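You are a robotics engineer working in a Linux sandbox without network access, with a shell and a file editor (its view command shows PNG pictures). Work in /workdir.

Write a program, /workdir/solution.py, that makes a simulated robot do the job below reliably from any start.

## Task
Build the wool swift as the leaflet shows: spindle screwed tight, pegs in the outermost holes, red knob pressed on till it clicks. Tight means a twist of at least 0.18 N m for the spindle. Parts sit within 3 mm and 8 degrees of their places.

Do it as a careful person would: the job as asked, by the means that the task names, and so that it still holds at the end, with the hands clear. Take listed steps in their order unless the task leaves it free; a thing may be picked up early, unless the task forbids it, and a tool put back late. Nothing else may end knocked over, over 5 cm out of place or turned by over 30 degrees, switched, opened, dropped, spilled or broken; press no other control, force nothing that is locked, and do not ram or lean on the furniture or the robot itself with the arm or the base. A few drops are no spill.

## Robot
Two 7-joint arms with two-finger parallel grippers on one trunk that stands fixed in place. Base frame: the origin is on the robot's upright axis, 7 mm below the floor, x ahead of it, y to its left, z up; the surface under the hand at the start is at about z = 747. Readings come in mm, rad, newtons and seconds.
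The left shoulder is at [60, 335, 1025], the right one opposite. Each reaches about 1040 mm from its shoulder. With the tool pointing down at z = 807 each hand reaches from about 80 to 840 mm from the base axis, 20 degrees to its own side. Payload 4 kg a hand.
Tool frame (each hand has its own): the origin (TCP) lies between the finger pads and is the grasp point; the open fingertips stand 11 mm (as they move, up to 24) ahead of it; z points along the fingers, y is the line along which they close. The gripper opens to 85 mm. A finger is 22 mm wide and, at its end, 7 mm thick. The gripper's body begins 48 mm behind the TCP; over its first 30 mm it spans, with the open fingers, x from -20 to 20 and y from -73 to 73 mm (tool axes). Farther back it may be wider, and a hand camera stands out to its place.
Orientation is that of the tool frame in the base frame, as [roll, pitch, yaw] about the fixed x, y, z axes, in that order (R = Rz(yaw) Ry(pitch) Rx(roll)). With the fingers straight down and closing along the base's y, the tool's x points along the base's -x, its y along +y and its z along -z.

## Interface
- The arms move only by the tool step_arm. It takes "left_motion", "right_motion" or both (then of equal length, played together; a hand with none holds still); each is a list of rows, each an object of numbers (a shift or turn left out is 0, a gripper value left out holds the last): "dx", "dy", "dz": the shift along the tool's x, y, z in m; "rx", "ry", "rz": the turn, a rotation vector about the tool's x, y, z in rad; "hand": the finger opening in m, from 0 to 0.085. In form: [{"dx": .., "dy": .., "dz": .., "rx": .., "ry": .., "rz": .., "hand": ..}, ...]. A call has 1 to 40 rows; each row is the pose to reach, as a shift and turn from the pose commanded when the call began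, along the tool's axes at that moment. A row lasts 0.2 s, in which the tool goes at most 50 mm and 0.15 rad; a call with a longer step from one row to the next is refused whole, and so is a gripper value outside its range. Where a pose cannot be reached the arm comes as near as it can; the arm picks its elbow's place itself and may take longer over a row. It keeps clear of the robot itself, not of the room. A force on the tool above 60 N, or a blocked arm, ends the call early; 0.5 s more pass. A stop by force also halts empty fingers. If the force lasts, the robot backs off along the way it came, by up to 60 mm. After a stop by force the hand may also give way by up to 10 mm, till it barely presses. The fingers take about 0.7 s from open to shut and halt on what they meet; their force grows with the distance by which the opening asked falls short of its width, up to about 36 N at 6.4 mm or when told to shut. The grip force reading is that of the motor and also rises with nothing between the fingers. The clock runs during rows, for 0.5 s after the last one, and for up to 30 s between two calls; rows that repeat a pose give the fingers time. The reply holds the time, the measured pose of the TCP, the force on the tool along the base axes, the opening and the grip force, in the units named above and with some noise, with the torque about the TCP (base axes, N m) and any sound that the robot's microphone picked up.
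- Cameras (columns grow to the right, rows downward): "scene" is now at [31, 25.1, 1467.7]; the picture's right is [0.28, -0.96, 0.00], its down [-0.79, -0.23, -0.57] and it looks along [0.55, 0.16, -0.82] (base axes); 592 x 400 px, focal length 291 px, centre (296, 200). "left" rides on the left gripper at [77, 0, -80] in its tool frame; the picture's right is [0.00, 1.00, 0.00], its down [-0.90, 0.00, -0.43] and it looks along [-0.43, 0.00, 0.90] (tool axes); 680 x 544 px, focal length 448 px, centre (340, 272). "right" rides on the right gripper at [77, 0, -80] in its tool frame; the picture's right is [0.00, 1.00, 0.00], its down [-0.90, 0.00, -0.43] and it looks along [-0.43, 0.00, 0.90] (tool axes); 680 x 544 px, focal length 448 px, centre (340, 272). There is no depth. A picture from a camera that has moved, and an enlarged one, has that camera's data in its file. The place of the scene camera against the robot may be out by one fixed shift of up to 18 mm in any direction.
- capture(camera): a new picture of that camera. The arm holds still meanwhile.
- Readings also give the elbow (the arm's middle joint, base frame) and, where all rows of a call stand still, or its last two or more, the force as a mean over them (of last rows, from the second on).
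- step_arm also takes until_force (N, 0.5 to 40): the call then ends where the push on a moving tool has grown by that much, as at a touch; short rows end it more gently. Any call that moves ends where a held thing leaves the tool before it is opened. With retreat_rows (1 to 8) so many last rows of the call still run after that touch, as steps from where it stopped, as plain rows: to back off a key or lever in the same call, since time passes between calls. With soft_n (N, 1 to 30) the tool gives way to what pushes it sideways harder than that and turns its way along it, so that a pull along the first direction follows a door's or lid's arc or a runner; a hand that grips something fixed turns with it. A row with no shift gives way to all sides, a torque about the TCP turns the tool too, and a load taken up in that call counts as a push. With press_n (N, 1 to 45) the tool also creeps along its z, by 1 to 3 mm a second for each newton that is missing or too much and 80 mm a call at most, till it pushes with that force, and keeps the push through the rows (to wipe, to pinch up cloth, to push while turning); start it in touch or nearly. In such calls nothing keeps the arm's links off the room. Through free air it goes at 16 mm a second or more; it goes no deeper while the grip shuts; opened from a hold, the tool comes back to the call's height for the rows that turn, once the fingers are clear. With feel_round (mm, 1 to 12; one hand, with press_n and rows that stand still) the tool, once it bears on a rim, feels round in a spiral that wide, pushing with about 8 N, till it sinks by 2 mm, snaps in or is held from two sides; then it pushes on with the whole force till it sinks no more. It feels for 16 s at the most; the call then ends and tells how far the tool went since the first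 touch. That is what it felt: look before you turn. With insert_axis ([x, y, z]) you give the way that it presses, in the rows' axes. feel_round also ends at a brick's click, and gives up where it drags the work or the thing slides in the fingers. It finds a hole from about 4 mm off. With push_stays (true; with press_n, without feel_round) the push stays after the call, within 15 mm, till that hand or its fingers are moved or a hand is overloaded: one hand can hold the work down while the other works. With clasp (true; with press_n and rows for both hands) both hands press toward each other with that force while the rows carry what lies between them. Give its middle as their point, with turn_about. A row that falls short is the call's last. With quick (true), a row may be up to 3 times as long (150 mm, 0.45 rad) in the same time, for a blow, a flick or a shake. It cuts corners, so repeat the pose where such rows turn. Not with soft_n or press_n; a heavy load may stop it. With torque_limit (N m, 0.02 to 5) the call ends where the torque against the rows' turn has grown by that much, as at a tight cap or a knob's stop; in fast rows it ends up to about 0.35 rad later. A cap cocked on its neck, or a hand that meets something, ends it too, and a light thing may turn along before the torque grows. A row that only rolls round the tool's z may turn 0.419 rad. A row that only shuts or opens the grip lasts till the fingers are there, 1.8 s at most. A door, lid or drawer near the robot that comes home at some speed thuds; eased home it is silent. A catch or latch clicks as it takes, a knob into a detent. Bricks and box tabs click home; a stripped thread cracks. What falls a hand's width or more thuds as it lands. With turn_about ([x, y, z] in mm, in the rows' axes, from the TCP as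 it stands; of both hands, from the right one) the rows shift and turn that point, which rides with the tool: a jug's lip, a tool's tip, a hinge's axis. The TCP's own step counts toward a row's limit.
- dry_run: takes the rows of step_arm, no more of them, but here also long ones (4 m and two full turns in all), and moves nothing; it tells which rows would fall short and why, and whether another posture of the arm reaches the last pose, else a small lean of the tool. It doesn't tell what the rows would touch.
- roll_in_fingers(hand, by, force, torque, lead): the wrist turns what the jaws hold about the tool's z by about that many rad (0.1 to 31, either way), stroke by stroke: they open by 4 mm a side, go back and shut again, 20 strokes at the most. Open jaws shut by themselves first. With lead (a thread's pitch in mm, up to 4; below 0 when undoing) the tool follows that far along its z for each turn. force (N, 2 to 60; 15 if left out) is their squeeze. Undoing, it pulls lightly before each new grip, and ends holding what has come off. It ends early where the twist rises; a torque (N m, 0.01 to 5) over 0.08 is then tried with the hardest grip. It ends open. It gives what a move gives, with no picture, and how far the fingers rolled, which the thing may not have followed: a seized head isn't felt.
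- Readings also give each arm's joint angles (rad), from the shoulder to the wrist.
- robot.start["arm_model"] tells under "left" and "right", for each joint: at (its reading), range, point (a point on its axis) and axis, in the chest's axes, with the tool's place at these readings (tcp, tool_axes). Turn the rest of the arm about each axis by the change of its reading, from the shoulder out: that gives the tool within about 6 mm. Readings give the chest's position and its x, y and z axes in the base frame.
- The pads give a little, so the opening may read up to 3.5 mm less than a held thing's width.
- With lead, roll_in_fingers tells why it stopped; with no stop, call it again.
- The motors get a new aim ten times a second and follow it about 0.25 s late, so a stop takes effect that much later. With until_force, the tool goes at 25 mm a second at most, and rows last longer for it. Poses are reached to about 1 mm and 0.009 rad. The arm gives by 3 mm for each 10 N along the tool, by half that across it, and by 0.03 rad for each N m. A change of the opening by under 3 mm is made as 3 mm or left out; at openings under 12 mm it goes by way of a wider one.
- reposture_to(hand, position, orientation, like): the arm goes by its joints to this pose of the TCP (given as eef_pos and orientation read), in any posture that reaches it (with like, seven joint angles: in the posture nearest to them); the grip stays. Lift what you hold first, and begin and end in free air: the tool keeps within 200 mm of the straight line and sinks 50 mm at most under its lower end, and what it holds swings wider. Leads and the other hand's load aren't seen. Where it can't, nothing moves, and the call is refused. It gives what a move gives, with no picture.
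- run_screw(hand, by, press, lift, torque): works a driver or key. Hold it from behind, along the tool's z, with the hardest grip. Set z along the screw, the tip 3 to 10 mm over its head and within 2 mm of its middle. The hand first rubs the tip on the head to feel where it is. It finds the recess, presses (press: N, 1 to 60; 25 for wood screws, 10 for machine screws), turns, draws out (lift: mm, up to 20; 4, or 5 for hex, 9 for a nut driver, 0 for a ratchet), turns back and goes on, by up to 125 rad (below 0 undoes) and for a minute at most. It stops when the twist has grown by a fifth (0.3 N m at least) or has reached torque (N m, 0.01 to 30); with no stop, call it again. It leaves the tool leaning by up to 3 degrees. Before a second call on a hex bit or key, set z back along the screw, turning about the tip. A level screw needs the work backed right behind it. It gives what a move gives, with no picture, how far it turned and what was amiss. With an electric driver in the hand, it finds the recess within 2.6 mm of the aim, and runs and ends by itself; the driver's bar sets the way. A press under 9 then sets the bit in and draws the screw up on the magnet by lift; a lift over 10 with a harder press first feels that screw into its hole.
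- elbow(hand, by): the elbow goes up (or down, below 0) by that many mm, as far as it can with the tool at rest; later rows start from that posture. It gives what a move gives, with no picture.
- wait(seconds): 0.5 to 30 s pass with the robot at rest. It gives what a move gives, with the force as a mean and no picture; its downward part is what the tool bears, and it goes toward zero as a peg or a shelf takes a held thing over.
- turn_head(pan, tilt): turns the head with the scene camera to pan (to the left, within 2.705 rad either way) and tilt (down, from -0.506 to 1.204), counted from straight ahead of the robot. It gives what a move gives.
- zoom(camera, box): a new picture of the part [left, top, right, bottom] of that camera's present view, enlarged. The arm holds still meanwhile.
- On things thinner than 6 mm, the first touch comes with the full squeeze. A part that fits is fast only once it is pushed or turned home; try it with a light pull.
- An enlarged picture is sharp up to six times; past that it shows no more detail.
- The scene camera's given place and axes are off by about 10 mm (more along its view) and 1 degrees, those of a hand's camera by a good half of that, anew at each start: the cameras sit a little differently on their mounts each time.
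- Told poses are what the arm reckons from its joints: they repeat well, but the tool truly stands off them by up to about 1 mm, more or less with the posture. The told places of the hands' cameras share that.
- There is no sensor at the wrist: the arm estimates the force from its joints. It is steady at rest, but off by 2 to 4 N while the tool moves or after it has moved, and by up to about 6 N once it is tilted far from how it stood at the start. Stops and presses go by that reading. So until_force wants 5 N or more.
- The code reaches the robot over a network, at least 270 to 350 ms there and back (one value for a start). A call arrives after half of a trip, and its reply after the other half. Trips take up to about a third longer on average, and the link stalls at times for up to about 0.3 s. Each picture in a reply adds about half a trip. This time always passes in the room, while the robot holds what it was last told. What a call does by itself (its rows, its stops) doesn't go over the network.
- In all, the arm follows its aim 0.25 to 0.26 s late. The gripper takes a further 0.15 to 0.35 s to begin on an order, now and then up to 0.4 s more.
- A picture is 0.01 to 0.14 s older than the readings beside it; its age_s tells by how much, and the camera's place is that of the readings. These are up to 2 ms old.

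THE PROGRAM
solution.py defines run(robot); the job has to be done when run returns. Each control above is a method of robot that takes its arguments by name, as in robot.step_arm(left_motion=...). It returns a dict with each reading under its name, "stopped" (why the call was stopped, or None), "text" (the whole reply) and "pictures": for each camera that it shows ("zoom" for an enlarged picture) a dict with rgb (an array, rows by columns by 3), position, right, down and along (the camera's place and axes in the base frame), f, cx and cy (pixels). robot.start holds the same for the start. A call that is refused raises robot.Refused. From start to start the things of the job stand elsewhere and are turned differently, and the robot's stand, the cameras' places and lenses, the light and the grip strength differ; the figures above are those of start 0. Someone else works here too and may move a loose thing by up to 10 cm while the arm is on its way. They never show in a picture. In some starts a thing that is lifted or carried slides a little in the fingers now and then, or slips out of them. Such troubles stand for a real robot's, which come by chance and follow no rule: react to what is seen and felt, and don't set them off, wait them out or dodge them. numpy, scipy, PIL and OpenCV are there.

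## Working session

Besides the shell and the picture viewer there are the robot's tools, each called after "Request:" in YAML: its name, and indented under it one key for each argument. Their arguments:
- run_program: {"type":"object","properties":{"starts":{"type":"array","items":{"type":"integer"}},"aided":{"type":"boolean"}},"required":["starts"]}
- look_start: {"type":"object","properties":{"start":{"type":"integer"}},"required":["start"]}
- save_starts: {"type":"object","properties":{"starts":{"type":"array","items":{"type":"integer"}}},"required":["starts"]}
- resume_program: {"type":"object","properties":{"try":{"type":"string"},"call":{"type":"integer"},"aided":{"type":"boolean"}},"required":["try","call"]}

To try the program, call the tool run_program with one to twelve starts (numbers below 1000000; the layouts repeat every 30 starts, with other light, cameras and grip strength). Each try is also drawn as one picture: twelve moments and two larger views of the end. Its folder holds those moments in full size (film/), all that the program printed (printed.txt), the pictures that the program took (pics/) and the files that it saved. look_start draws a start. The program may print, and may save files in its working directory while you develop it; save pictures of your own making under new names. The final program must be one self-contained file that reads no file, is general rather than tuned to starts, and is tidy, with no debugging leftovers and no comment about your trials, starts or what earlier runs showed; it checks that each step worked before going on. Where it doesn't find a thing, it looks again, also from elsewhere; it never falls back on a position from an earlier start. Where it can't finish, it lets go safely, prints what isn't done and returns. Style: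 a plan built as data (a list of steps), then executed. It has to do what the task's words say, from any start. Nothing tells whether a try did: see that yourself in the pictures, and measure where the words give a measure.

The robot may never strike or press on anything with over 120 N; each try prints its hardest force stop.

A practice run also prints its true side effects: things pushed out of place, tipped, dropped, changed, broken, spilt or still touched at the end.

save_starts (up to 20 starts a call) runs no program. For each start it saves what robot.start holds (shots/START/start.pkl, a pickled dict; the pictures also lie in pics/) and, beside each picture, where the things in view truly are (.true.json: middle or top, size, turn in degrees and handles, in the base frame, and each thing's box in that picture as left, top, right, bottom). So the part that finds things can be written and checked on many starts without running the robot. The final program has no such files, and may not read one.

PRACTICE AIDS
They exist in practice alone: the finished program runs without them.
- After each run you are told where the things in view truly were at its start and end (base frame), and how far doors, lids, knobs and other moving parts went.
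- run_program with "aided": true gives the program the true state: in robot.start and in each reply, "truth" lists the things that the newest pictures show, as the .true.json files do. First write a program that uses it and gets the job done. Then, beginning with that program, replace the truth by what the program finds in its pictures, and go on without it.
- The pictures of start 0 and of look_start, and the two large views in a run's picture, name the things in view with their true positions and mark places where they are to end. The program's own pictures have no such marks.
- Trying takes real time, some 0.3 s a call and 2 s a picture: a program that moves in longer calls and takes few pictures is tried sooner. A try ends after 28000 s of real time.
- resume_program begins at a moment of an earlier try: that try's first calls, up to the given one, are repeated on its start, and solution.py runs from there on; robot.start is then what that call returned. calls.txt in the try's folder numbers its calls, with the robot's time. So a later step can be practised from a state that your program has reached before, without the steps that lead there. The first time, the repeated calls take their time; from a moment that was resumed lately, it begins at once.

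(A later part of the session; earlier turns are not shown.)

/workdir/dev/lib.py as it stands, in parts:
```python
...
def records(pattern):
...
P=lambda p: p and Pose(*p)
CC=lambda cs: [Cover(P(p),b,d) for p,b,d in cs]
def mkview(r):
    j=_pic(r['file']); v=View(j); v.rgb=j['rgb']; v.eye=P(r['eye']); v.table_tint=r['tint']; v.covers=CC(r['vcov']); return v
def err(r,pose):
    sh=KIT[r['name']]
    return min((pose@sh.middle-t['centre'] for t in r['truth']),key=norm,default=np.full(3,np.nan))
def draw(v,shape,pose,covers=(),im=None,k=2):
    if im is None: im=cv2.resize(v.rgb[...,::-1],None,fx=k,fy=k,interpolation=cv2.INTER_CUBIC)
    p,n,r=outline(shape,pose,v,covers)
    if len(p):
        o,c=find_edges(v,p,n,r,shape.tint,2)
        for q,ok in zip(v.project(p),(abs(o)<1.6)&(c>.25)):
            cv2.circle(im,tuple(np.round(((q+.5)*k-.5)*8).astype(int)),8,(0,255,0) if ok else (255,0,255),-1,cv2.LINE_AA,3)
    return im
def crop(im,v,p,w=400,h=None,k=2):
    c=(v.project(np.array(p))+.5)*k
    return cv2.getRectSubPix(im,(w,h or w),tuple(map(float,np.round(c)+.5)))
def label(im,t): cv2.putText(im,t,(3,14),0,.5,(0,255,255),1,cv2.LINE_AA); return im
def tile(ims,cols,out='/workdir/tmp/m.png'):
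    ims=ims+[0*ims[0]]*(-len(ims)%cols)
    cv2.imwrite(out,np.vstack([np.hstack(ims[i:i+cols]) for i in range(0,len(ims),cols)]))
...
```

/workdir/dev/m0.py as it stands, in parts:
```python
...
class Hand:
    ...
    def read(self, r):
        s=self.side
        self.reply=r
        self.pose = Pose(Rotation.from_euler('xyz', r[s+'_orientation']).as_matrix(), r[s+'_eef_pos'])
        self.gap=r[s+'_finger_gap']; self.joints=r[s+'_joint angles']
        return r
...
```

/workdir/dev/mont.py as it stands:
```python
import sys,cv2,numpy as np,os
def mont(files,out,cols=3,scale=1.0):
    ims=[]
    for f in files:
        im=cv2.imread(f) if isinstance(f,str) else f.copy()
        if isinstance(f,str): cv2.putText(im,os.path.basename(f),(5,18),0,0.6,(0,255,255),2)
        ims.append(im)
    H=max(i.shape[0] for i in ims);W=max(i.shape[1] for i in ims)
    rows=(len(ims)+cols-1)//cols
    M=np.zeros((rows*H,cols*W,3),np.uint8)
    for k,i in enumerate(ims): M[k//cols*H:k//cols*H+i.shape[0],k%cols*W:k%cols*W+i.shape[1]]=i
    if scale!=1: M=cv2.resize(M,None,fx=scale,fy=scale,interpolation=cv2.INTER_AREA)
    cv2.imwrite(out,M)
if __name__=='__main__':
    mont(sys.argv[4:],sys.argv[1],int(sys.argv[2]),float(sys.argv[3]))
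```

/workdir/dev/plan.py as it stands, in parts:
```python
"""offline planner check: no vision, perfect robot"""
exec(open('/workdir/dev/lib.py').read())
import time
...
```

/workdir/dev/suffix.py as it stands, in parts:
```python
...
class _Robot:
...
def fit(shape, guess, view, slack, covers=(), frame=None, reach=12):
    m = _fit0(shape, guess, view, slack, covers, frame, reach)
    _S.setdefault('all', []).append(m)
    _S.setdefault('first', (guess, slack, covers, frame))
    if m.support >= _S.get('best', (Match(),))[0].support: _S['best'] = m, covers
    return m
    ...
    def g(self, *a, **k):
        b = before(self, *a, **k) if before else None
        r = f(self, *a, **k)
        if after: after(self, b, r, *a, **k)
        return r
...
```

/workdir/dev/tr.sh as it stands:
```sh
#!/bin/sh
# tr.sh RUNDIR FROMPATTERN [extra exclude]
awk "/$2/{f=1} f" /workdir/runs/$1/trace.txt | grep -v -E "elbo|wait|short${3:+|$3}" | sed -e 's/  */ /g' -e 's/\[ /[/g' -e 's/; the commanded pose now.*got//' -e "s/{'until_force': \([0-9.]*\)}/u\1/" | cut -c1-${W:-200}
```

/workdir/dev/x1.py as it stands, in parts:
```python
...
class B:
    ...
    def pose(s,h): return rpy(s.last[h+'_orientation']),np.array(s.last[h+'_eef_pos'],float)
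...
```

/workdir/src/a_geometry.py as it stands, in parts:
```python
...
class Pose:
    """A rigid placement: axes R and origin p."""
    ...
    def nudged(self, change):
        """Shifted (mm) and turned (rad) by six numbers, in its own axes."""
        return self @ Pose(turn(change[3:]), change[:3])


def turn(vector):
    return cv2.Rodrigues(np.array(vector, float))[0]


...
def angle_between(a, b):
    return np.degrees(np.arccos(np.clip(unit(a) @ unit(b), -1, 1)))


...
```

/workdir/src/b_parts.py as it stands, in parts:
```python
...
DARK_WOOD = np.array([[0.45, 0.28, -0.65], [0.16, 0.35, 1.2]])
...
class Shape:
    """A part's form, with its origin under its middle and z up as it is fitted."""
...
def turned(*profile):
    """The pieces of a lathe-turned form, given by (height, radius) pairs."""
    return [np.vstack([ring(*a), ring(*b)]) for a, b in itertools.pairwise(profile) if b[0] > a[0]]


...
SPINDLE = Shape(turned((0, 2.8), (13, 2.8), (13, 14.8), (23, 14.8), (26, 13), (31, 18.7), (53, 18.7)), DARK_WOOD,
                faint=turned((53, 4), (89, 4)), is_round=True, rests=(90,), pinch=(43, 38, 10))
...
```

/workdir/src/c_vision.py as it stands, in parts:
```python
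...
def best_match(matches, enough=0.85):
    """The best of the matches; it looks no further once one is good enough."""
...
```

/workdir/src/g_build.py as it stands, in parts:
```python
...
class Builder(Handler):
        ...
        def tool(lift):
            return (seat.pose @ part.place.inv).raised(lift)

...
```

View /workdir/tmp/m.png

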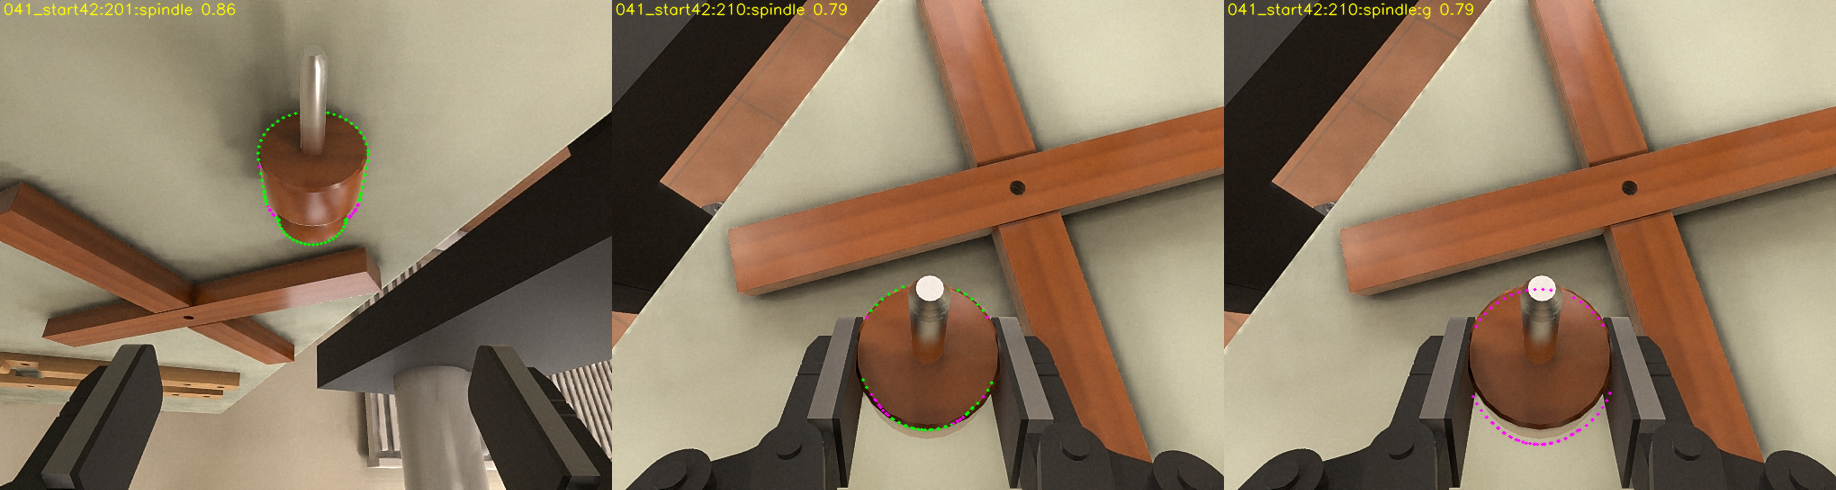

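```bash
cd /workdir && cat > tmp/a.py <<'E'
exec(open('/workdir/dev/lib.py').read())
R=[r for p in ('02[5-9]*','03*','04*') for r in records(p) if r['name']=='spindle' and r['held'] and r['truth'] and P(r['guess']).tilt<70]
pickle.dump(R,open('/workdir/tmp/sp.pkl','wb')); print(len(R))
ims=[]
for r in R[-24:]:
    v=mkview(r); g=P(r['guess']); im=draw(v,SPINDLE,g,CC(r['covers']),k=1)
    e=-err(r,g)
    ims.append(label(crop(im,v,g@(0,0,53),260,300,k=1),'%s %.2f t%.0f/%.0f'%(r['run'].replace('_start','/'),r['support'],g.tilt,r['truth'][0]['tilt'])))
    print(r['run'],r['n'],'true-guess (tool)',e@P(r['tool']).R,'along',round(e@g.z,1),'tilt',round(g.tilt,1),r['truth'][0]['tilt'])
tile(ims,6)
E
python tmp/a.py
```

```text
43
037_start21 181 true-guess (tool) [0.9  0.06 0.45] along 0.3 tilt 4.8 6
037_start27 211 true-guess (tool) [0.29 0.23 0.46] along -0.1 tilt 5.1 6
037_start28 140 true-guess (tool) [-0.86  0.3   1.42] along -0.4 tilt 33.7 34
037_start7 160 true-guess (tool) [ 1.71 -0.8  -0.61] along 1.6 tilt 4.9 5
038_start19 313 true-guess (tool) [-1.95  0.65  1.35] along 0.8 tilt 42.7 43
038_start2 145 true-guess (tool) [-0.26 -0.67  0.74] along -0.5 tilt 30.0 31
038_start27 204 true-guess (tool) [0.26 0.49 1.08] along -0.6 tilt 5.0 6
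038_start28 192 true-guess (tool) [-1.4  -0.05  1.72] along -0.2 tilt 33.5 33
038_start7 130 true-guess (tool) [ 1.03 -0.42 -0.4 ] along 1.0 tilt 4.9 5
039_start1 344 true-guess (tool) [-0.01 -0.43 -0.62] along 0.4 tilt 33.2 34
039_start11 244 true-guess (tool) [-0.74 -0.45 -1.94] along 1.7 tilt 42.5 42
039_start20 287 true-guess (tool) [0.63 0.6  0.78] along -1.0 tilt 42.7 45
039_start25 278 true-guess (tool) [-1.02 -0.88 -0.62] along 1.2 tilt 33.3 32
041_start30 221 true-guess (tool) [0.17 0.14 0.29] along -0.3 tilt 33.9 34
041_start32 213 true-guess (tool) [-0.81  0.34  1.34] along -1.2 tilt 30.0 30
041_start33 128 true-guess (tool) [-2.1  -0.15  1.12] along -2.4 tilt 29.9 32
041_start35 208 true-guess (tool) [ 0.19  0.29 -5.74] along 2.1 tilt 29.9 25
041_start36 152 true-guess (tool) [ 0.27 -0.16 -0.67] along 0.2 tilt 42.7 43
041_start38 125 true-guess (tool) [-0.16 -0.03  0.42] along -0.2 tilt 33.0 33
041_start39 175 true-guess (tool) [ 0.62 -0.24 -0.21] along -0.3 tilt 33.6 34
041_start42 210 true-guess (tool) [ 0.45 -0.2   2.1 ] along -0.9 tilt 13.5 17
041_start43 121 true-guess (tool) [-1.23  0.22  0.89] along -1.5 tilt 30.0 30
041_start46 205 true-guess (tool) [-3.4  -0.17  0.02] along -3.2 tilt 29.8 32
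041_start49 147 true-guess (tool) [-1.76 -0.18  0.24] along 1.3 tilt 42.6 43
```

View /workdir/tmp/m.png

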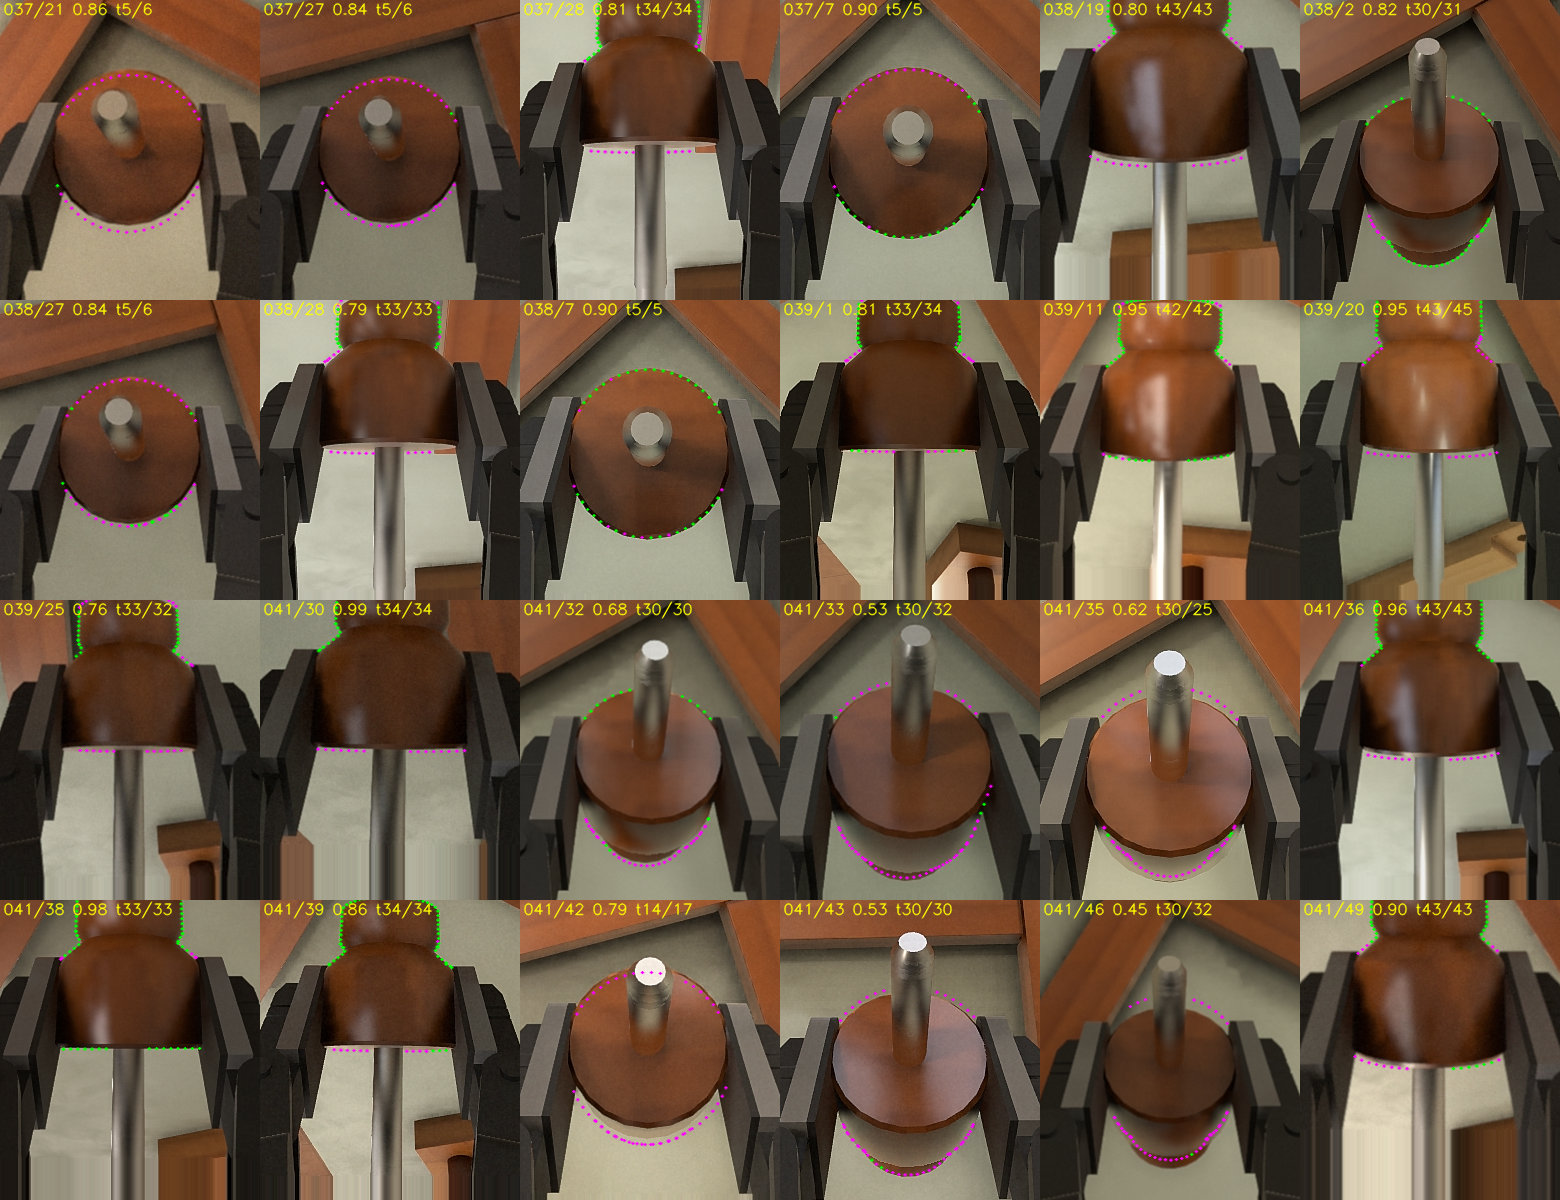

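```bash
cd /workdir && for d in runs/03[5-9]* runs/041*; do awk -v d=${d#runs/} '/ insert spindle/{f=1;s=""} f&&/HELD/{s=s" "$6" "$7} f&&/feel_round/{sub(/.*5}/,""); s=s" FEEL"$0} /inserted/&&f{sub(/.* t[0-9.]* /,""); print d,s,$0; f=0}' $d/trace.txt; done | sed -e 's/  */ /g' | cut -c1-200; echo; grep -h -c feel_round runs/041*/trace.txt | tr '\n' ' '; grep -B6 -A2 feel_round runs/041*/trace.txt | grep -E "HELD|feel|inserted" | sed -e 's/  */ /g' | cut -c10-230
```

```text
035_start14 ok 0.97 [0.5 0.5]
035_start15 ok 0.76 [ 0.4 -0.9]
035_start17 ok 0.96 [0.3 0.1]
035_start18 ok 0.99 [ 0.5 -0.2]
035_start4 ok 0.66 [ 1. -1.1]
036_start52 ok 0.96 [ 0.9 -0.4]
036_start54 ok 0.95 [0.3 0.3]
036_start55 ok 0.99 [ 0.7 -0.1]
036_start57 ok 0.86 [ 1.2 -0. ]
037_start16 ok 0.67 [0.1 0.8]
037_start19 ok 0.96 FEEL ['the left tool went since the first touch: [-1.0, -4.7, -9.9]', 'stopped in row 5 (left hand): it sank and bears again, or is held from two sides; the commanded pose is now t
037_start21 ok 0.86 [ 0.2 -0.6]
037_start27 ok 0.84 [0.5 0.2]
037_start28 ok 0.81 [ 0.3 -0.6]
037_start7 ok 0.90 [ 0.3 -0.7]
038_start19 ok 0.80 [ 0.5 -0.7]
038_start2 ok 0.82 [0.4 0.5]
038_start27 ok 0.84 [0.8 0.4]
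038_start28 ok 0.79 [ 0.6 -0.4]
038_start7 ok 0.90 [0.5 0. ]
039_start1 ok 0.81 FEEL ['the left tool went since the first touch: [2.1, -0.2, -8.7]', 'stopped in row 5 (left hand): it sank and bears again, or is held from two sides; the commanded pose is now the
039_start11 ok 0.95 FEEL ['the left tool went since the first touch: [-3.2, 4.7, -3.7]'] [ 5. -3.9]
039_start20 ok 0.95 [0.5 0.8]
039_start25 ok 0.76 FEEL ['the left tool went since the first touch: [-4.6, -3.7, -0.3]'] [ 5.5 -0.6]
041_start30 ok 0.99 [0.2 0.2]
041_start32 ok 0.68 [0.4 0.1]
041_start33 ok 0.53 [0.3 1. ]
041_start35 FAIL 0.62 [ 0.2 -0.6]
041_start36 ok 0.96 FEEL ['the left tool went since the first touch: [0.2, -2.2, -8.7]', 'stopped in row 5 (left hand): it sank and bears again, or is held from two sides; the commanded pose is now th
041_start38 ok 0.98 [ 0.2 -0.1]
041_start39 ok 0.86 [0.2 0.3]
041_start42 ok 0.79 [0.3 3.4]
041_start43 ok 0.53 [ 0.5 -0.2]
041_start46 ok 0.45 [0.2 1.6]
041_start49 ok 0.90 [ 0.3 -0. ]

0 0 0 0 0 1 0 0 0 0 0 0 start36/trace.txt-152 364 see spindle HELD ok 0.96 [465.1 25. 791.3] h-15.3 t42.6 d [0.4 0.1 0.4] [-0. -0.1 0. ] ERR [ 0.2 -0.1 -1. ]
start36/trace.txt:161 386 step l [457.7, 53.5, 807.9] F [0.0, 1.0, 0.2] g 38.1 {'press_n': 8, 'feel_round': 5} ['the left tool went since the first touch: [0.2, -2.2, -8.7]', 'stopped in row 5 (left hand): it sank and bea
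```

```bash
cd /workdir && for r in 039_start25 039_start1 041_start36 037_start19 041_start35 041_start46; do echo $r; W=230 sh dev/tr.sh $r "insert spindle" "see base|see foot" | awk '{print} /inserted/{exit}'; done
```

```text
039_start25
275 607 insert spindle
278 618 see spindle HELD ok 0.76 [491.5 9.6 778.3] h-15.3 t33.1 d [-0.6 0.1 -0.2] [-0. -0.2 0. ] ERR [1. 0.2 -0.4]
285 633 step l [459.4, 38.6, 804.9] F [0.2, 1.4, -1.3] g 37.6 u6 ["stopped in row 8 (left hand): touch"]
286 635 step l [459.3, 38.5, 804.7] F [1.3, 1.1, -0.8] g 37.6 u6 ["stopped in row 4 (left hand): touch"]
288 654 step l [454.5, 35.0, 796.5] F [7.3, -2.3, 6.7] g 37.6 {'press_n': 8, 'feel_round': 5} ['the left tool went since the first touch: [-4.6, -3.7, -0.3]']
289 656 step l [454.5, 35.1, 796.5] F [2.4, -0.3, 0.1] g 37.6 u6 ["stopped in row 3 (left hand): touch"]
289 656 inserted [454.5 35.1 796.5] h75.0 t45.1 [5.5 -0.6]
039_start1
340 784 insert spindle
344 801 see spindle HELD ok 0.81 [526.7 57.9 779.7] h-15.1 t33.3 d [-0.5 0. -0.5] [-0. 0.1 0. ] ERR [0.3 -0.7 -0.1]
350 813 step l [548.5, 85.9, 806.3] F [-0.3, 0.5, 1.1] g 37.6 u6 ["stopped in row 7 (left hand): touch"]
351 815 step l [548.5, 86.0, 806.3] F [-0.5, 0.4, 1.2] g 37.6 u6 ["stopped in row 4 (left hand): touch"]
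353 821 step l [550.9, 85.6, 797.6] F [-2.9, -0.3, -0.2] g 37.6 {'press_n': 8, 'feel_round': 5} ['the left tool went since the first touch: [2.1, -0.2, -8.7]', 'stopped in row 5 (left hand): it sank and bears again, or is held fro
354 823 step l [550.9, 85.6, 797.5] F [-3.9, 0.7, 4.8] g 37.6 u6 
354 823 inserted [550.9 85.6 797.5] h74.4 t45.3 [2.3 -1. ]
041_start36
148 347 insert spindle
152 364 see spindle HELD ok 0.96 [465.1 25. 791.3] h-15.3 t42.6 d [0.4 0.1 0.4] [-0. -0.1 0. ] ERR [0.2 -0.1 -1. ]
158 378 step l [457.4, 55.7, 816.4] F [-0.7, 0.6, -1.5] g 38.1 u6 ["stopped in row 7 (left hand): touch"]
159 379 step l [457.4, 56.0, 816.4] F [-1.0, 0.9, -1.4] g 38.1 u6 ["stopped in row 4 (left hand): touch"]
161 386 step l [457.7, 53.5, 807.9] F [0.0, 1.0, 0.2] g 38.1 {'press_n': 8, 'feel_round': 5} ['the left tool went since the first touch: [0.2, -2.2, -8.7]', 'stopped in row 5 (left hand): it sank and bears again, or is held from t
162 388 step l [457.7, 53.5, 807.9] F [0.0, 0.9, 0.5] g 38.1 u6 ["stopped in row 3 (left hand): touch"]
162 388 inserted [457.7 53.5 807.9] h74.8 t54.4 [2.2 0. ]
037_start19
227 509 insert spindle
231 527 see spindle HELD ok 0.76 [532.5 26.5 792.2] h-0.3 t42.4 d [0. 0. 0.4] [-0. -0.2 0. ] ERR [-0.7 2.5 2.1]
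231 527 TROUBLE the seat of the spindle is not where it was
240 556 see upper arm ok 1.00 [739.7 345.2 748.6] h178.0 t0.0 d [0. 0.5 0. ] [0. 0. 0.3] ERR [1.7 0.2 2.6]
240 556 examine upper arm [739.7 344.6 768.6] True [739.7 345.2 748.6] h178.0 t0.0 ERR [1.7 0.2 2.6] yaw -2 tilt 180
242 560 see block ok 0.99 [596.6 -313.2 748.6] h-79.4 t0.0 d [-0.3 0.2 0. ] [0. 0. 0.] ERR [1.6 1.8 -0.4]
242 560 examine block [596.8 -313.4 768.6] True [596.6 -313.2 748.6] h-79.4 t0.0 ERR [1.6 1.8 -0.4] yaw -80 tilt 0
244 565 examine base [532.3 44.3 768.6] True [531.5 45.8 748.6] h44.6 t0.0 ERR [1.5 0.8 2.6] yaw -136 tilt 0
246 568 see lower arm ok 0.94 [668.8 248.6 748.6] h6.9 t0.0 d [0.5 1.3 2.5] [0.8 0.1 0.2] ERR [0.8 0.6 2.6]
246 568 examine lower arm [668.3 247.4 768.6] True [668.8 248.6 748.6] h6.9 t0.0 ERR [0.8 0.6 2.6] yaw 7 tilt 0
249 574 see block ok 1.00 [596.9 -313.7 748.6] h-79.4 t0.0 d [0.4 -0.4 -0. ] [0. 0. -0.] ERR [1.9 1.3 -0.4]
249 574 see washer ok 1.00 [607. -342.2 768.6] h-79.4 t0.0 d [-0. 0. 0.] [0. 0. 0.] ERR [1. 0.8 3.1]
249 574 see knob ok 1.00 [672.8 -330.2 768.6] h-79.4 t0.0 d [0. -0. 0.] [0. 0. 0.] ERR [0.8 0.8 2.6]
249 574 see peg 1 ok 0.88 [516.9 -294. 754.6] h-79.4 t0.1 d [-0. -0. -0.] [-0. 0. -0.] ERR [2. 0.1 2.6]
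249 574 see peg 2 ok 0.94 [566.1 -284.8 754.6] h-79.4 t0.1 d [0. -0. 0.] [-0.1 -0.2 -0. ] ERR [2.1 0.1 2.6]
249 574 see peg 3 ok 0.98 [615.3 -275.7 754.6] h-79.4 t0.5 d [-0. 0. 0.] [0.1 0. 0. ] ERR [0.8 0.2 2.6]
249 574 see peg 4 ok 0.90 [664.6 -266.5 754.6] h-79.4 t1.5 d [-0. 0. 0.] [0. 0.1 0. ] ERR [0.2 0.3 2.6]
249 574 insert spindle
254 594 see spindle HELD ok 0.67 [532. 27.9 792.4] h-0.5 t42.3 d [-0.1 -0.1 0.2] [0. -0.2 -0. ] ERR [-0.3 2. 2.4]
254 594 TROUBLE the seat of the spindle is not where it was
261 614 see spindle HELD ok 0.69 [702.1 -181.1 801.6] h-134.6 t90.0 d [-0.2 -0. 0.2] [0. -0.2 -0. ] ERR [-0.5 0.2 2.6]
264 620 step l [666.1, -145.6, 778.6] F [-1.0, 1.7, 1.8] g 37.7 u8 
267 624 see spindle ok 0.93 [701.5 -182.5 767. ] h-135.0 t89.6 d [0. -1.1 -0.3] [0.3 0.3 -0. ] ERR [0.1 -0.1 3.3]
271 632 see lower arm FAIL 0.77 [669. 247.9 748.6] h6.7 t0.0 d [0.2 -0.7 -0. ] [0. 0. -0.2] ERR [1. -0.1 2.6]
274 642 examine lower arm [668.8 248.6 768.6] True [668.2 247.5 746.2] h6.7 t0.3 ERR [0.2 -0.4 0.2] yaw 7 tilt 0
276 646 see upper arm ok 0.86 [739.8 345. 748.6] h177.7 t0.0 d [0.1 -0.2 -0. ] [0. 0. -0.3] ERR [1.8 -0. 2.6]
276 646 examine upper arm [739.7 345.2 768.6] True [739.8 345. 748.6] h177.7 t0.0 ERR [1.8 -0. 2.6] yaw -2 tilt 180
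280 659 examine base [531.5 45.8 768.6] True [531.3 45.2 746.4] h43.9 t1.4 ERR [1.4 0.4 0.4] yaw -136 tilt 0
283 671 see block ok 1.00 [596.4 -313.3 748.6] h-79.4 t0.0 d [-0.5 0.4 0. ] [0. 0. 0.] ERR [1.4 1.7 -0.4]
283 671 examine block [596.9 -313.7 768.6] True [596.4 -313.3 748.6] h-79.4 t0.0 ERR [1.4 1.7 -0.4] yaw -80 tilt 0
285 674 see spindle ok 1.00 [702.1 -181.7 767.1] h-134.3 t89.6 d [0.6 0.8 0.1] [-0. -0. 0.7] ERR [0.3 0.3 3.4]
285 674 examine spindle [670.1 -151.1 768.6] True [702.1 -181.7 767.1] h-134.3 t89.6 ERR [0.3 0.3 3.4] yaw -135 tilt 90
287 677 see block ok 1.00 [596.3 -313.4 748.6] h-79.4 t0.0 d [-0.1 -0.1 -0. ] [0. 0. -0.] ERR [1.3 1.6 -0.4]
287 677 see washer ok 1.00 [606.4 -341.9 768.6] h-79.4 t0.0 d [-0.1 0. 0. ] [0. 0. -0.] ERR [0.4 1.1 3.1]
287 677 see knob ok 1.00 [672.1 -329.9 768.6] h-79.4 t0.0 d [-0.1 -0.1 -0. ] [0. 0. -0.] ERR [0.1 1.1 2.6]
287 677 see peg 1 ok 0.93 [516.3 -293.7 754.6] h-79.4 t0.1 d [-0. 0. -0.] [0. -0. -0.] ERR [1.4 0.4 2.6]
287 677 see peg 2 ok 0.95 [565.5 -284.5 754.6] h-79.4 t0.1 d [0. -0. 0.] [-0.1 -0.1 -0. ] ERR [1.4 0.4 2.6]
287 677 see peg 3 ok 0.99 [614.7 -275.3 754.6] h-79.4 t0.5 d [0. -0. 0.] [-0.1 -0. -0. ] ERR [0.2 0.6 2.6]
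287 677 see peg 4 ok 0.91 [663.9 -266.1 754.6] h-79.4 t1.4 d [-0. 0. 0.] [0. 0. 0.] ERR [-0.4 0.6 2.6]
287 677 pick spindle
292 688 see spindle ok 0.94 [701.6 -182.6 766.8] h-134.8 t89.3 d [-0.5 -0.8 -0.3] [0.2 0.2 -0.5] ERR [0.1 -0.2 3.4]
295 695 step l [666.4, -146.7, 777.8] F [-0.5, 0.9, 0.1] g 60.3 u8 
298 700 step l [666.0, -147.0, 777.3] F [0.2, 1.1, -0.8] g 38.1 
299 701 picked left [666.2 -146.8 806.9] h-44.5 t35.5 twist -39/-22
299 701 insert spindle
304 718 see spindle HELD ok 0.96 [532.2 25.3 786.4] h-0.8 t42.3 d [-2.9 -0. 4.1] [-0. -0.4 0. ] ERR [0.1 -0.7 -1.7]
311 733 step l [531.1, 62.6, 814.2] F [-2.1, 2.3, 1.4] g 37.7 u6 ["stopped in row 9 (left hand): touch"]
312 735 step l [531.1, 62.9, 814.2] F [-2.5, 2.8, 1.7] g 37.7 u6 ["stopped in row 4 (left hand): touch"]
314 750 step l [530.2, 57.8, 804.1] F [-2.3, 1.3, -0.2] g 37.4 {'press_n': 8, 'feel_round': 5} ['the left tool went since the first touch: [-1.0, -4.7, -9.9]', 'stopped in row 5 (left hand): it sank and bears again, or is held fro
315 750 step l [530.2, 57.8, 804.1] F [-2.2, 1.4, -0.6] g 37.4 u6 
315 750 inserted [530.2 57.8 804.1] h89.3 t54.2 [4.6 -4.5]
041_start35
204 496 insert spindle
208 511 see spindle HELD FAIL 0.62 [525. -59.1 808.1] h-135.2 t22.3 d [26.1 0.3 -10.9] [-0. 7.6 -0. ] ERR [-7.8 7.9 23.3]
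212 523 step r [479.5, 21.1, 802.1] F [-2.0, -1.9, 6.2] g 37.7 u6 
212 523 inserted [479.5 21.1 802.1] h135.2 t70.1 [0.2 -0.6]
041_start46
200 447 insert spindle
205 475 see spindle HELD ok 0.45 [428. 117.9 783. ] h59.8 t30.8 d [-1.6 0. -1.8] [-0. -1. -0.] ERR [0.7 -0.6 2.2]
212 491 step r [521.3, 64.3, 803.4] F [1.7, -0.4, -0.3] g 37.2 u6 ["stopped in row 12 (right hand): touch"]
213 493 step r [521.3, 64.3, 803.4] F [1.8, -0.5, 0.0] g 37.2 u6 ["stopped in row 4 (right hand): touch"]
213 493 inserted [521.3 64.3 803.4] h-30.2 t71.1 [0.2 1.6]
```

```bash
cd /workdir && cat > tmp/a.py <<'E'
exec(open('/workdir/dev/lib.py').read())
R=pickle.load(open('/workdir/tmp/sp.pkl','rb'))
STEEL=np.array([[0.06,-0.08,0.6],[0.10,0.2,0.6]])
FACE=Shape(turned((51.5,18.9),(53,18.9)),DARK_WOOD,faint=SPINDLE.faint,is_round=True)
TIP=Shape(turned((88.9,2.3),(89,2.3)),STEEL,is_round=True)
ims=[]
for r in R:
    v=mkview(r); g=P(r['guess']); tool=P(r['tool']); ang=angle_between(v.eye.p-g@(0,0,53),g.z)
    if ang>50: continue
    fr=P(r['frame']); top=Pose(fr.R,(0,0,53))
    m=fit(FACE,g,[v],(4,0.9,4,0,0,0),CC(r['covers']),top,reach=30)
    m2=fit(TIP,m.pose,[v],(0,0,0,0,4,2),(),top,reach=12)
    m2=best_match(fit(TIP,m.pose@top.nudged((0,0,0,0,a,0))@top.inv,[v],(0,0,0,0,3,1.5),(),top,reach=8) for a in (0,.05,-.05,.1,-.1))
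    im=draw(v,FACE,m.pose,CC(r['covers']),k=1); im=draw(v,TIP,m2.pose,im=im,k=1)
    ims.append(label(crop(im,v,g@(0,0,53),260,300,k=1),'%s %.2f %.2f'%(r['run'].replace('_start','/'),m.support,m2.support)))
    A=(g@fr).R
    print(r['run'],'ang %.0f'%ang,'err guess',err(r,g)@A,'old',err(r,P(r['pose']))@A,'face',err(r,m.pose)@A,'tip',err(r,m2.pose)@A,'tilt %.1f old %.1f new %.1f'%(g.tilt,P(r['pose']).tilt,m2.pose.tilt),r['truth'][0]['tilt'],'side %.1f'%np.degrees(m2.pose.z@tool.y))
tile(ims,6)
E
python tmp/a.py | sed -e 's/  */ /g'
```

```text
026_start2 ang 33 err guess [ 0.62 0.11 -0.6 ] old [ 0.95 0.1 -0.07] face [0.32 0.1 0.85] tip [0.32 0.1 0.75] tilt 0.2 old 0.3 new 0.8 1 side 0.0
027_start12 ang 32 err guess [ 0.41 -0.24 -1.53] old [ 0.57 -0.24 -1.17] face [-1.4 -0.31 0.57] tip [-1.38 -0.27 0.12] tilt 0.2 old 0.4 new 2.9 1 side -0.2
027_start21 ang 9 err guess [ 1.59 0.13 -1.47] old [1.71 0.13 0.06] face [0.24 0.23 0.55] tip [0.25 0.2 0.1 ] tilt 0.1 old 0.4 new 3.1 3 side 0.2
034_start13 ang 31 err guess [-0.8 -0.47 -2.15] old [ 0. -0.46 -2.14] face [-2.79 -0.56 1.23] tip [-2.75 -0.45 0.43] tilt 30.0 old 30.6 new 35.4 38 side -0.7
037_start16 ang 34 err guess [ 1.58 0.69 -1.13] old [ 1.42 0.73 -0.84] face [-2.17 0.71 2.99] tip [-2.17 0.7 2.86] tilt 29.9 old 29.4 new 30.7 31 side 0.1
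037_start21 ang 9 err guess [-0.32 -0.06 -0.96] old [ 0.08 -0.06 0.35] face [-0.63 -0.15 0.6 ] tip [-0.62 -0.09 0.33] tilt 4.8 old 5.3 new 6.6 6 side -0.4
037_start27 ang 9 err guess [ 0.12 -0.23 -0.53] old [ 0.39 -0.26 0.22] face [-0.28 -0.31 0.4 ] tip [-0.28 -0.24 0.29] tilt 5.1 old 5.4 new 5.9 6 side -0.4
037_start7 ang 4 err guess [-1.64 0.8 -0.78] old [-1.05 0.74 -0.65] face [-0.76 0.71 -0.63] tip [-0.76 0.73 -0.7 ] tilt 4.9 old 4.9 new 5.4 5 side -0.1
038_start2 ang 33 err guess [ 0.5 0.67 -0.61] old [ 0.31 0.66 -0.55] face [-1.14 0.72 0.53] tip [-1.14 0.7 0.25] tilt 30.0 old 29.8 new 31.9 31 side 0.2
038_start27 ang 9 err guess [ 0.59 -0.49 -0.95] old [ 0.8 -0.5 -0.35] face [ 0.07 -0.54 -0.16] tip [ 0.07 -0.47 -0.34] tilt 5.0 old 5.3 new 6.3 6 side -0.4
038_start7 ang 4 err guess [-1.01 0.42 -0.45] old [-0.55 0.41 -0.5 ] face [-0.56 0.42 -0.47] tip [-0.55 0.49 -0.55] tilt 4.9 old 4.9 new 5.5 5 side -0.4
041_start32 ang 30 err guess [ 1.22 -0.34 -0.98] old [ 1.12 -0.37 -0.63] face [-0.23 -0.38 0.16] tip [-0.23 -0.43 0.02] tilt 30.0 old 29.6 new 30.9 30 side 0.3
041_start33 ang 29 err guess [ 2.36 0.15 -0.33] old [ 1.9 0.1 -0.87] face [-0.27 0.17 0.89] tip [-0.26 0.13 0.36] tilt 29.9 old 30.0 new 33.4 32 side 0.2
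041_start35 ang 32 err guess [-2.14 -0.29 5.33] old [25.72 0. -1.95] face [-1.88 -0.19 2.03] tip [-1.85 -0.23 2.73] tilt 29.9 old 22.3 new 25.2 25 side 0.3
041_start42 ang 12 err guess [ 0.87 0.2 -1.97] old [-4.1 0.17 2. ] face [-0.9 0.09 0.63] tip [-0.87 0.15 0. ] tilt 13.5 old 13.7 new 17.7 17 side -0.4
041_start43 ang 32 err guess [ 1.46 -0.22 -0.41] old [ 0.74 -0.22 -0.85] face [-0.5 -0.18 -0.18] tip [-0.5 -0.2 -0.38] tilt 30.0 old 30.0 new 31.3 30 side 0.1
041_start46 ang 33 err guess [3.2 0.17 1.14] old [ 2.35 0.17 -0.33] face [-0.81 0.15 0.51] tip [-0.78 0.17 -0.09] tilt 29.8 old 30.8 new 33.8 32 side -0.2
```

View /workdir/tmp/m.png

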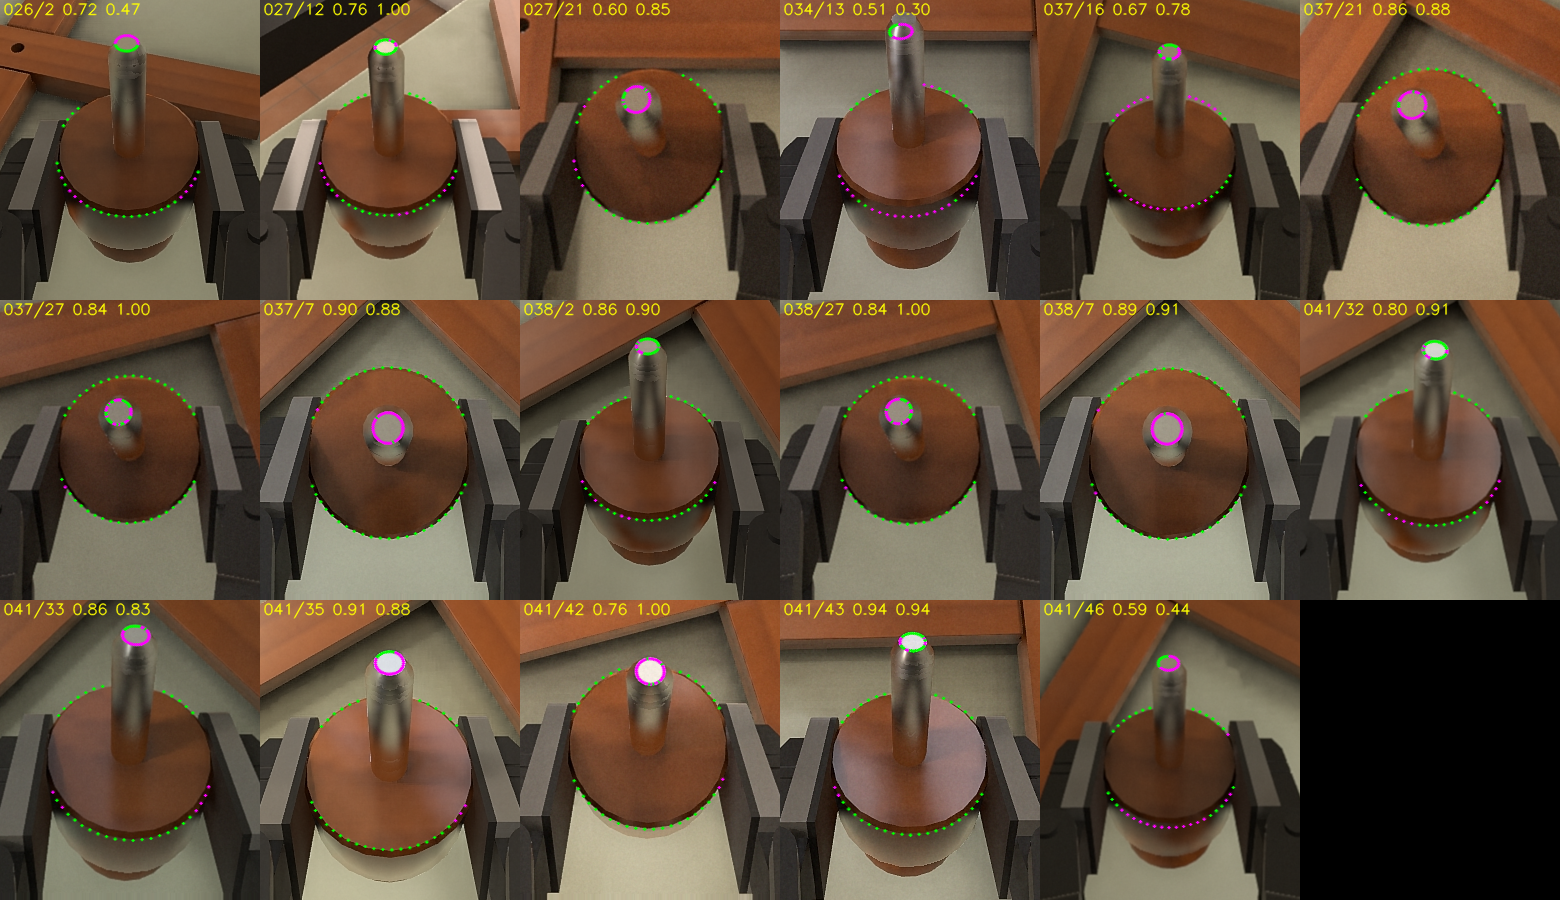

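```bash
cd /workdir && cat > tmp/a.py <<'E'
exec(open('/workdir/dev/lib.py').read())
R=pickle.load(open('/workdir/tmp/sp.pkl','rb'))
STEEL=np.array([[0.06,-0.08,0.6],[0.10,0.2,0.6]])
D=[]
for r in R:
    v=mkview(r); g=P(r['guess']); ang=angle_between(v.eye.p-g@(0,0,53),g.z)
    if ang<50: D.append((r,v,g))
    else: print('%.0f'%ang,end=' ')
def tiperr(r,g,pose):
    fr=P(r['frame']); A=(g@fr).R; t=r['truth'][0]['tilt']
    # true axis: swing about the pinch axis that gives the true tilt
    sg=np.sign(Pose(turn(A[:,1]*0.02)@g.R).tilt-Pose(turn(-A[:,1]*0.02)@g.R).tilt) if g.tilt>2 else -1
    z=turn(A[:,1]*sg*np.radians(t-g.tilt))@g.z
    return (pose.p-(np.array(r['truth'][0]['centre'])-44.5*z))@A
np.set_printoptions(precision=1)
print('\nold',np.array([tiperr(r,g,P(r['pose']))[2] for r,v,g in D]))
for z0,rad,sl,tint in itertools.product((52.5,51.5,50),(18.9,),((3,0.9,3,0,0,0),(2,0.9,3,0,0,0)),(DARK_WOOD,np.array([[0.47,0.28,-0.6],[0.13,0.3,0.5]]))):
    FACE=Shape(turned((z0,rad),(53,rad)),tint,faint=SPINDLE.faint,is_round=True)
    TIP=Shape(turned((88.9,2.55),(89,2.55)),STEEL,is_round=True)
    E=[];S=[]
    for r,v,g in D:
        fr=P(r['frame']); top=Pose(fr.R,(0,0,53))
        m=fit(FACE,g,[v],sl,CC(r['covers']),top,reach=30)
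        m2=best_match(fit(TIP,m.pose@top.nudged((0,0,0,0,a,0))@top.inv,[v],(0,0,0,0,3,1.5),(),top,reach=8) for a in (0,.05,-.05,.1,-.1))
        E.append(tiperr(r,g,m2.pose)); S.append((m.support,m2.support))
    E=np.array(E); S=np.array(S)
    print(z0,sl[0],tint[1,2],'rms',np.sqrt((E**2).mean(0)),E[:,2],'sup',np.sort(S,0)[:3].T.ravel().round(2).tolist())
E
python tmp/a.py | sed -e 's/  */ /g'
```

```text
89 101 101 101 91 92 97 91 86 88 97 100 99 100 87 100 87 87 98 96 88 92 97 90 88 102 
old [ 0.9 -0.4 2. 3.6 0.4 0.9 0.7 -0.6 0.4 0.2 -0.4 -0.3 0.7 0.2 4.6 -0.8 0.6]
52.5 3 1.2 rms [0.6 0.4 2.1] [ 3.4 -2.4 -0. -5.7 1.7 -0.2 0.4 -1. -1.2 -0.6 -0.9 -1.2 -1.2 2.2 -0.6 -2. -1.8] sup [0.51, 0.6, 0.67, 0.42, 0.44, 0.65]
52.5 3 0.5 rms [1. 0.4 1.9] [ 3.2 1.3 -0. -1.3 2.1 -0.2 0.4 -1. 1.8 -0.6 -0.9 1.3 1.3 2.3 -0.6 -1.9 5. ] sup [0.25, 0.59, 0.61, 0.42, 0.45, 0.65]
52.5 2 1.2 rms [0.8 0.5 2.1] [ 3.5 -2.4 -0. -5.7 -1.3 -0.2 0.4 -1. -1.1 -0.6 -0.9 -1.3 -1.1 2.2 -0.6 -1.9 -2.3] sup [0.51, 0.57, 0.6, 0.44, 0.44, 0.65]
52.5 2 0.5 rms [1.1 0.5 2.2] [ 3.4 2.4 0. 0.6 3.2 -0.2 0.4 -1. 2. -0.6 -0.9 1.7 2.8 2.3 -0.6 -1.9 5. ] sup [0.47, 0.5, 0.58, 0.42, 0.44, 0.66]
51.5 3 1.2 rms [0.7 0.5 1.7] [ 1. -1.8 -0. -5.4 -1.3 -0.2 0.4 -1. -0.4 -0.6 -0.9 -0.7 -0.7 2.7 -0.6 -1.4 -1.7] sup [0.53, 0.56, 0.58, 0.42, 0.44, 0.65]
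51.5 3 0.5 rms [0.9 0.6 2.4] [ 4.6 3.6 -0. 3.4 4.6 -0.2 0.4 -1. 2.8 -0.6 -0.9 2.1 -0.1 2.7 -0.6 -1.3 2.4] sup [0.36, 0.56, 0.59, 0.44, 0.44, 0.68]
51.5 2 1.2 rms [0.8 0.5 1.8] [ 1. -1.7 -0. -5.5 -1.7 -0.2 0.4 -1. -0.4 -0.6 -0.9 -0.7 -0.5 2.7 -0.5 -1.3 -2. ] sup [0.53, 0.56, 0.6, 0.44, 0.44, 0.65]
51.5 2 0.5 rms [1.1 0.5 2.8] [ 4.7 3.5 0. 3.2 5.3 -0.2 0.4 -1. 4.1 -0.6 -0.9 0.1 -0.5 2.7 -0.6 -1.2 6. ] sup [0.56, 0.57, 0.57, 0.44, 0.44, 0.67]
50 3 1.2 rms [0.9 0.5 1.9] [ 2.8 -1. -0. -5.3 -1.2 -0.2 0.4 -1. 0.5 -0.6 -0.9 0.2 0.1 3.5 -0.5 -0.5 -2.1] sup [0.54, 0.55, 0.55, 0.42, 0.44, 0.65]
50 3 0.5 rms [1.4 0.5 3.9] [ 6.4 5.4 -0. 4.8 7.1 -0.2 0.4 -1. 6.2 -0.6 -0.9 0.2 0.1 3.5 -0.5 -0.2 7.7] sup [0.47, 0.54, 0.56, 0.43, 0.44, 0.65]
50 2 1.2 rms [0.9 0.5 1.9] [ 2.7 -1.2 -0. -5.5 -1.6 -0.2 0.4 -1. 0.6 -0.6 -0.9 -0. 0.4 3.5 -0.5 -0.3 -2.7] sup [0.49, 0.51, 0.57, 0.44, 0.44, 0.65]
50 2 0.5 rms [1.3 0.6 3.9] [ 6.5 5.1 0. 5.2 7. -0.2 0.4 -1. 6.1 -0.6 -0.9 0.2 0.3 3.5 -0.5 0. 7.7] sup [0.56, 0.56, 0.56, 0.43, 0.44, 0.68]
```

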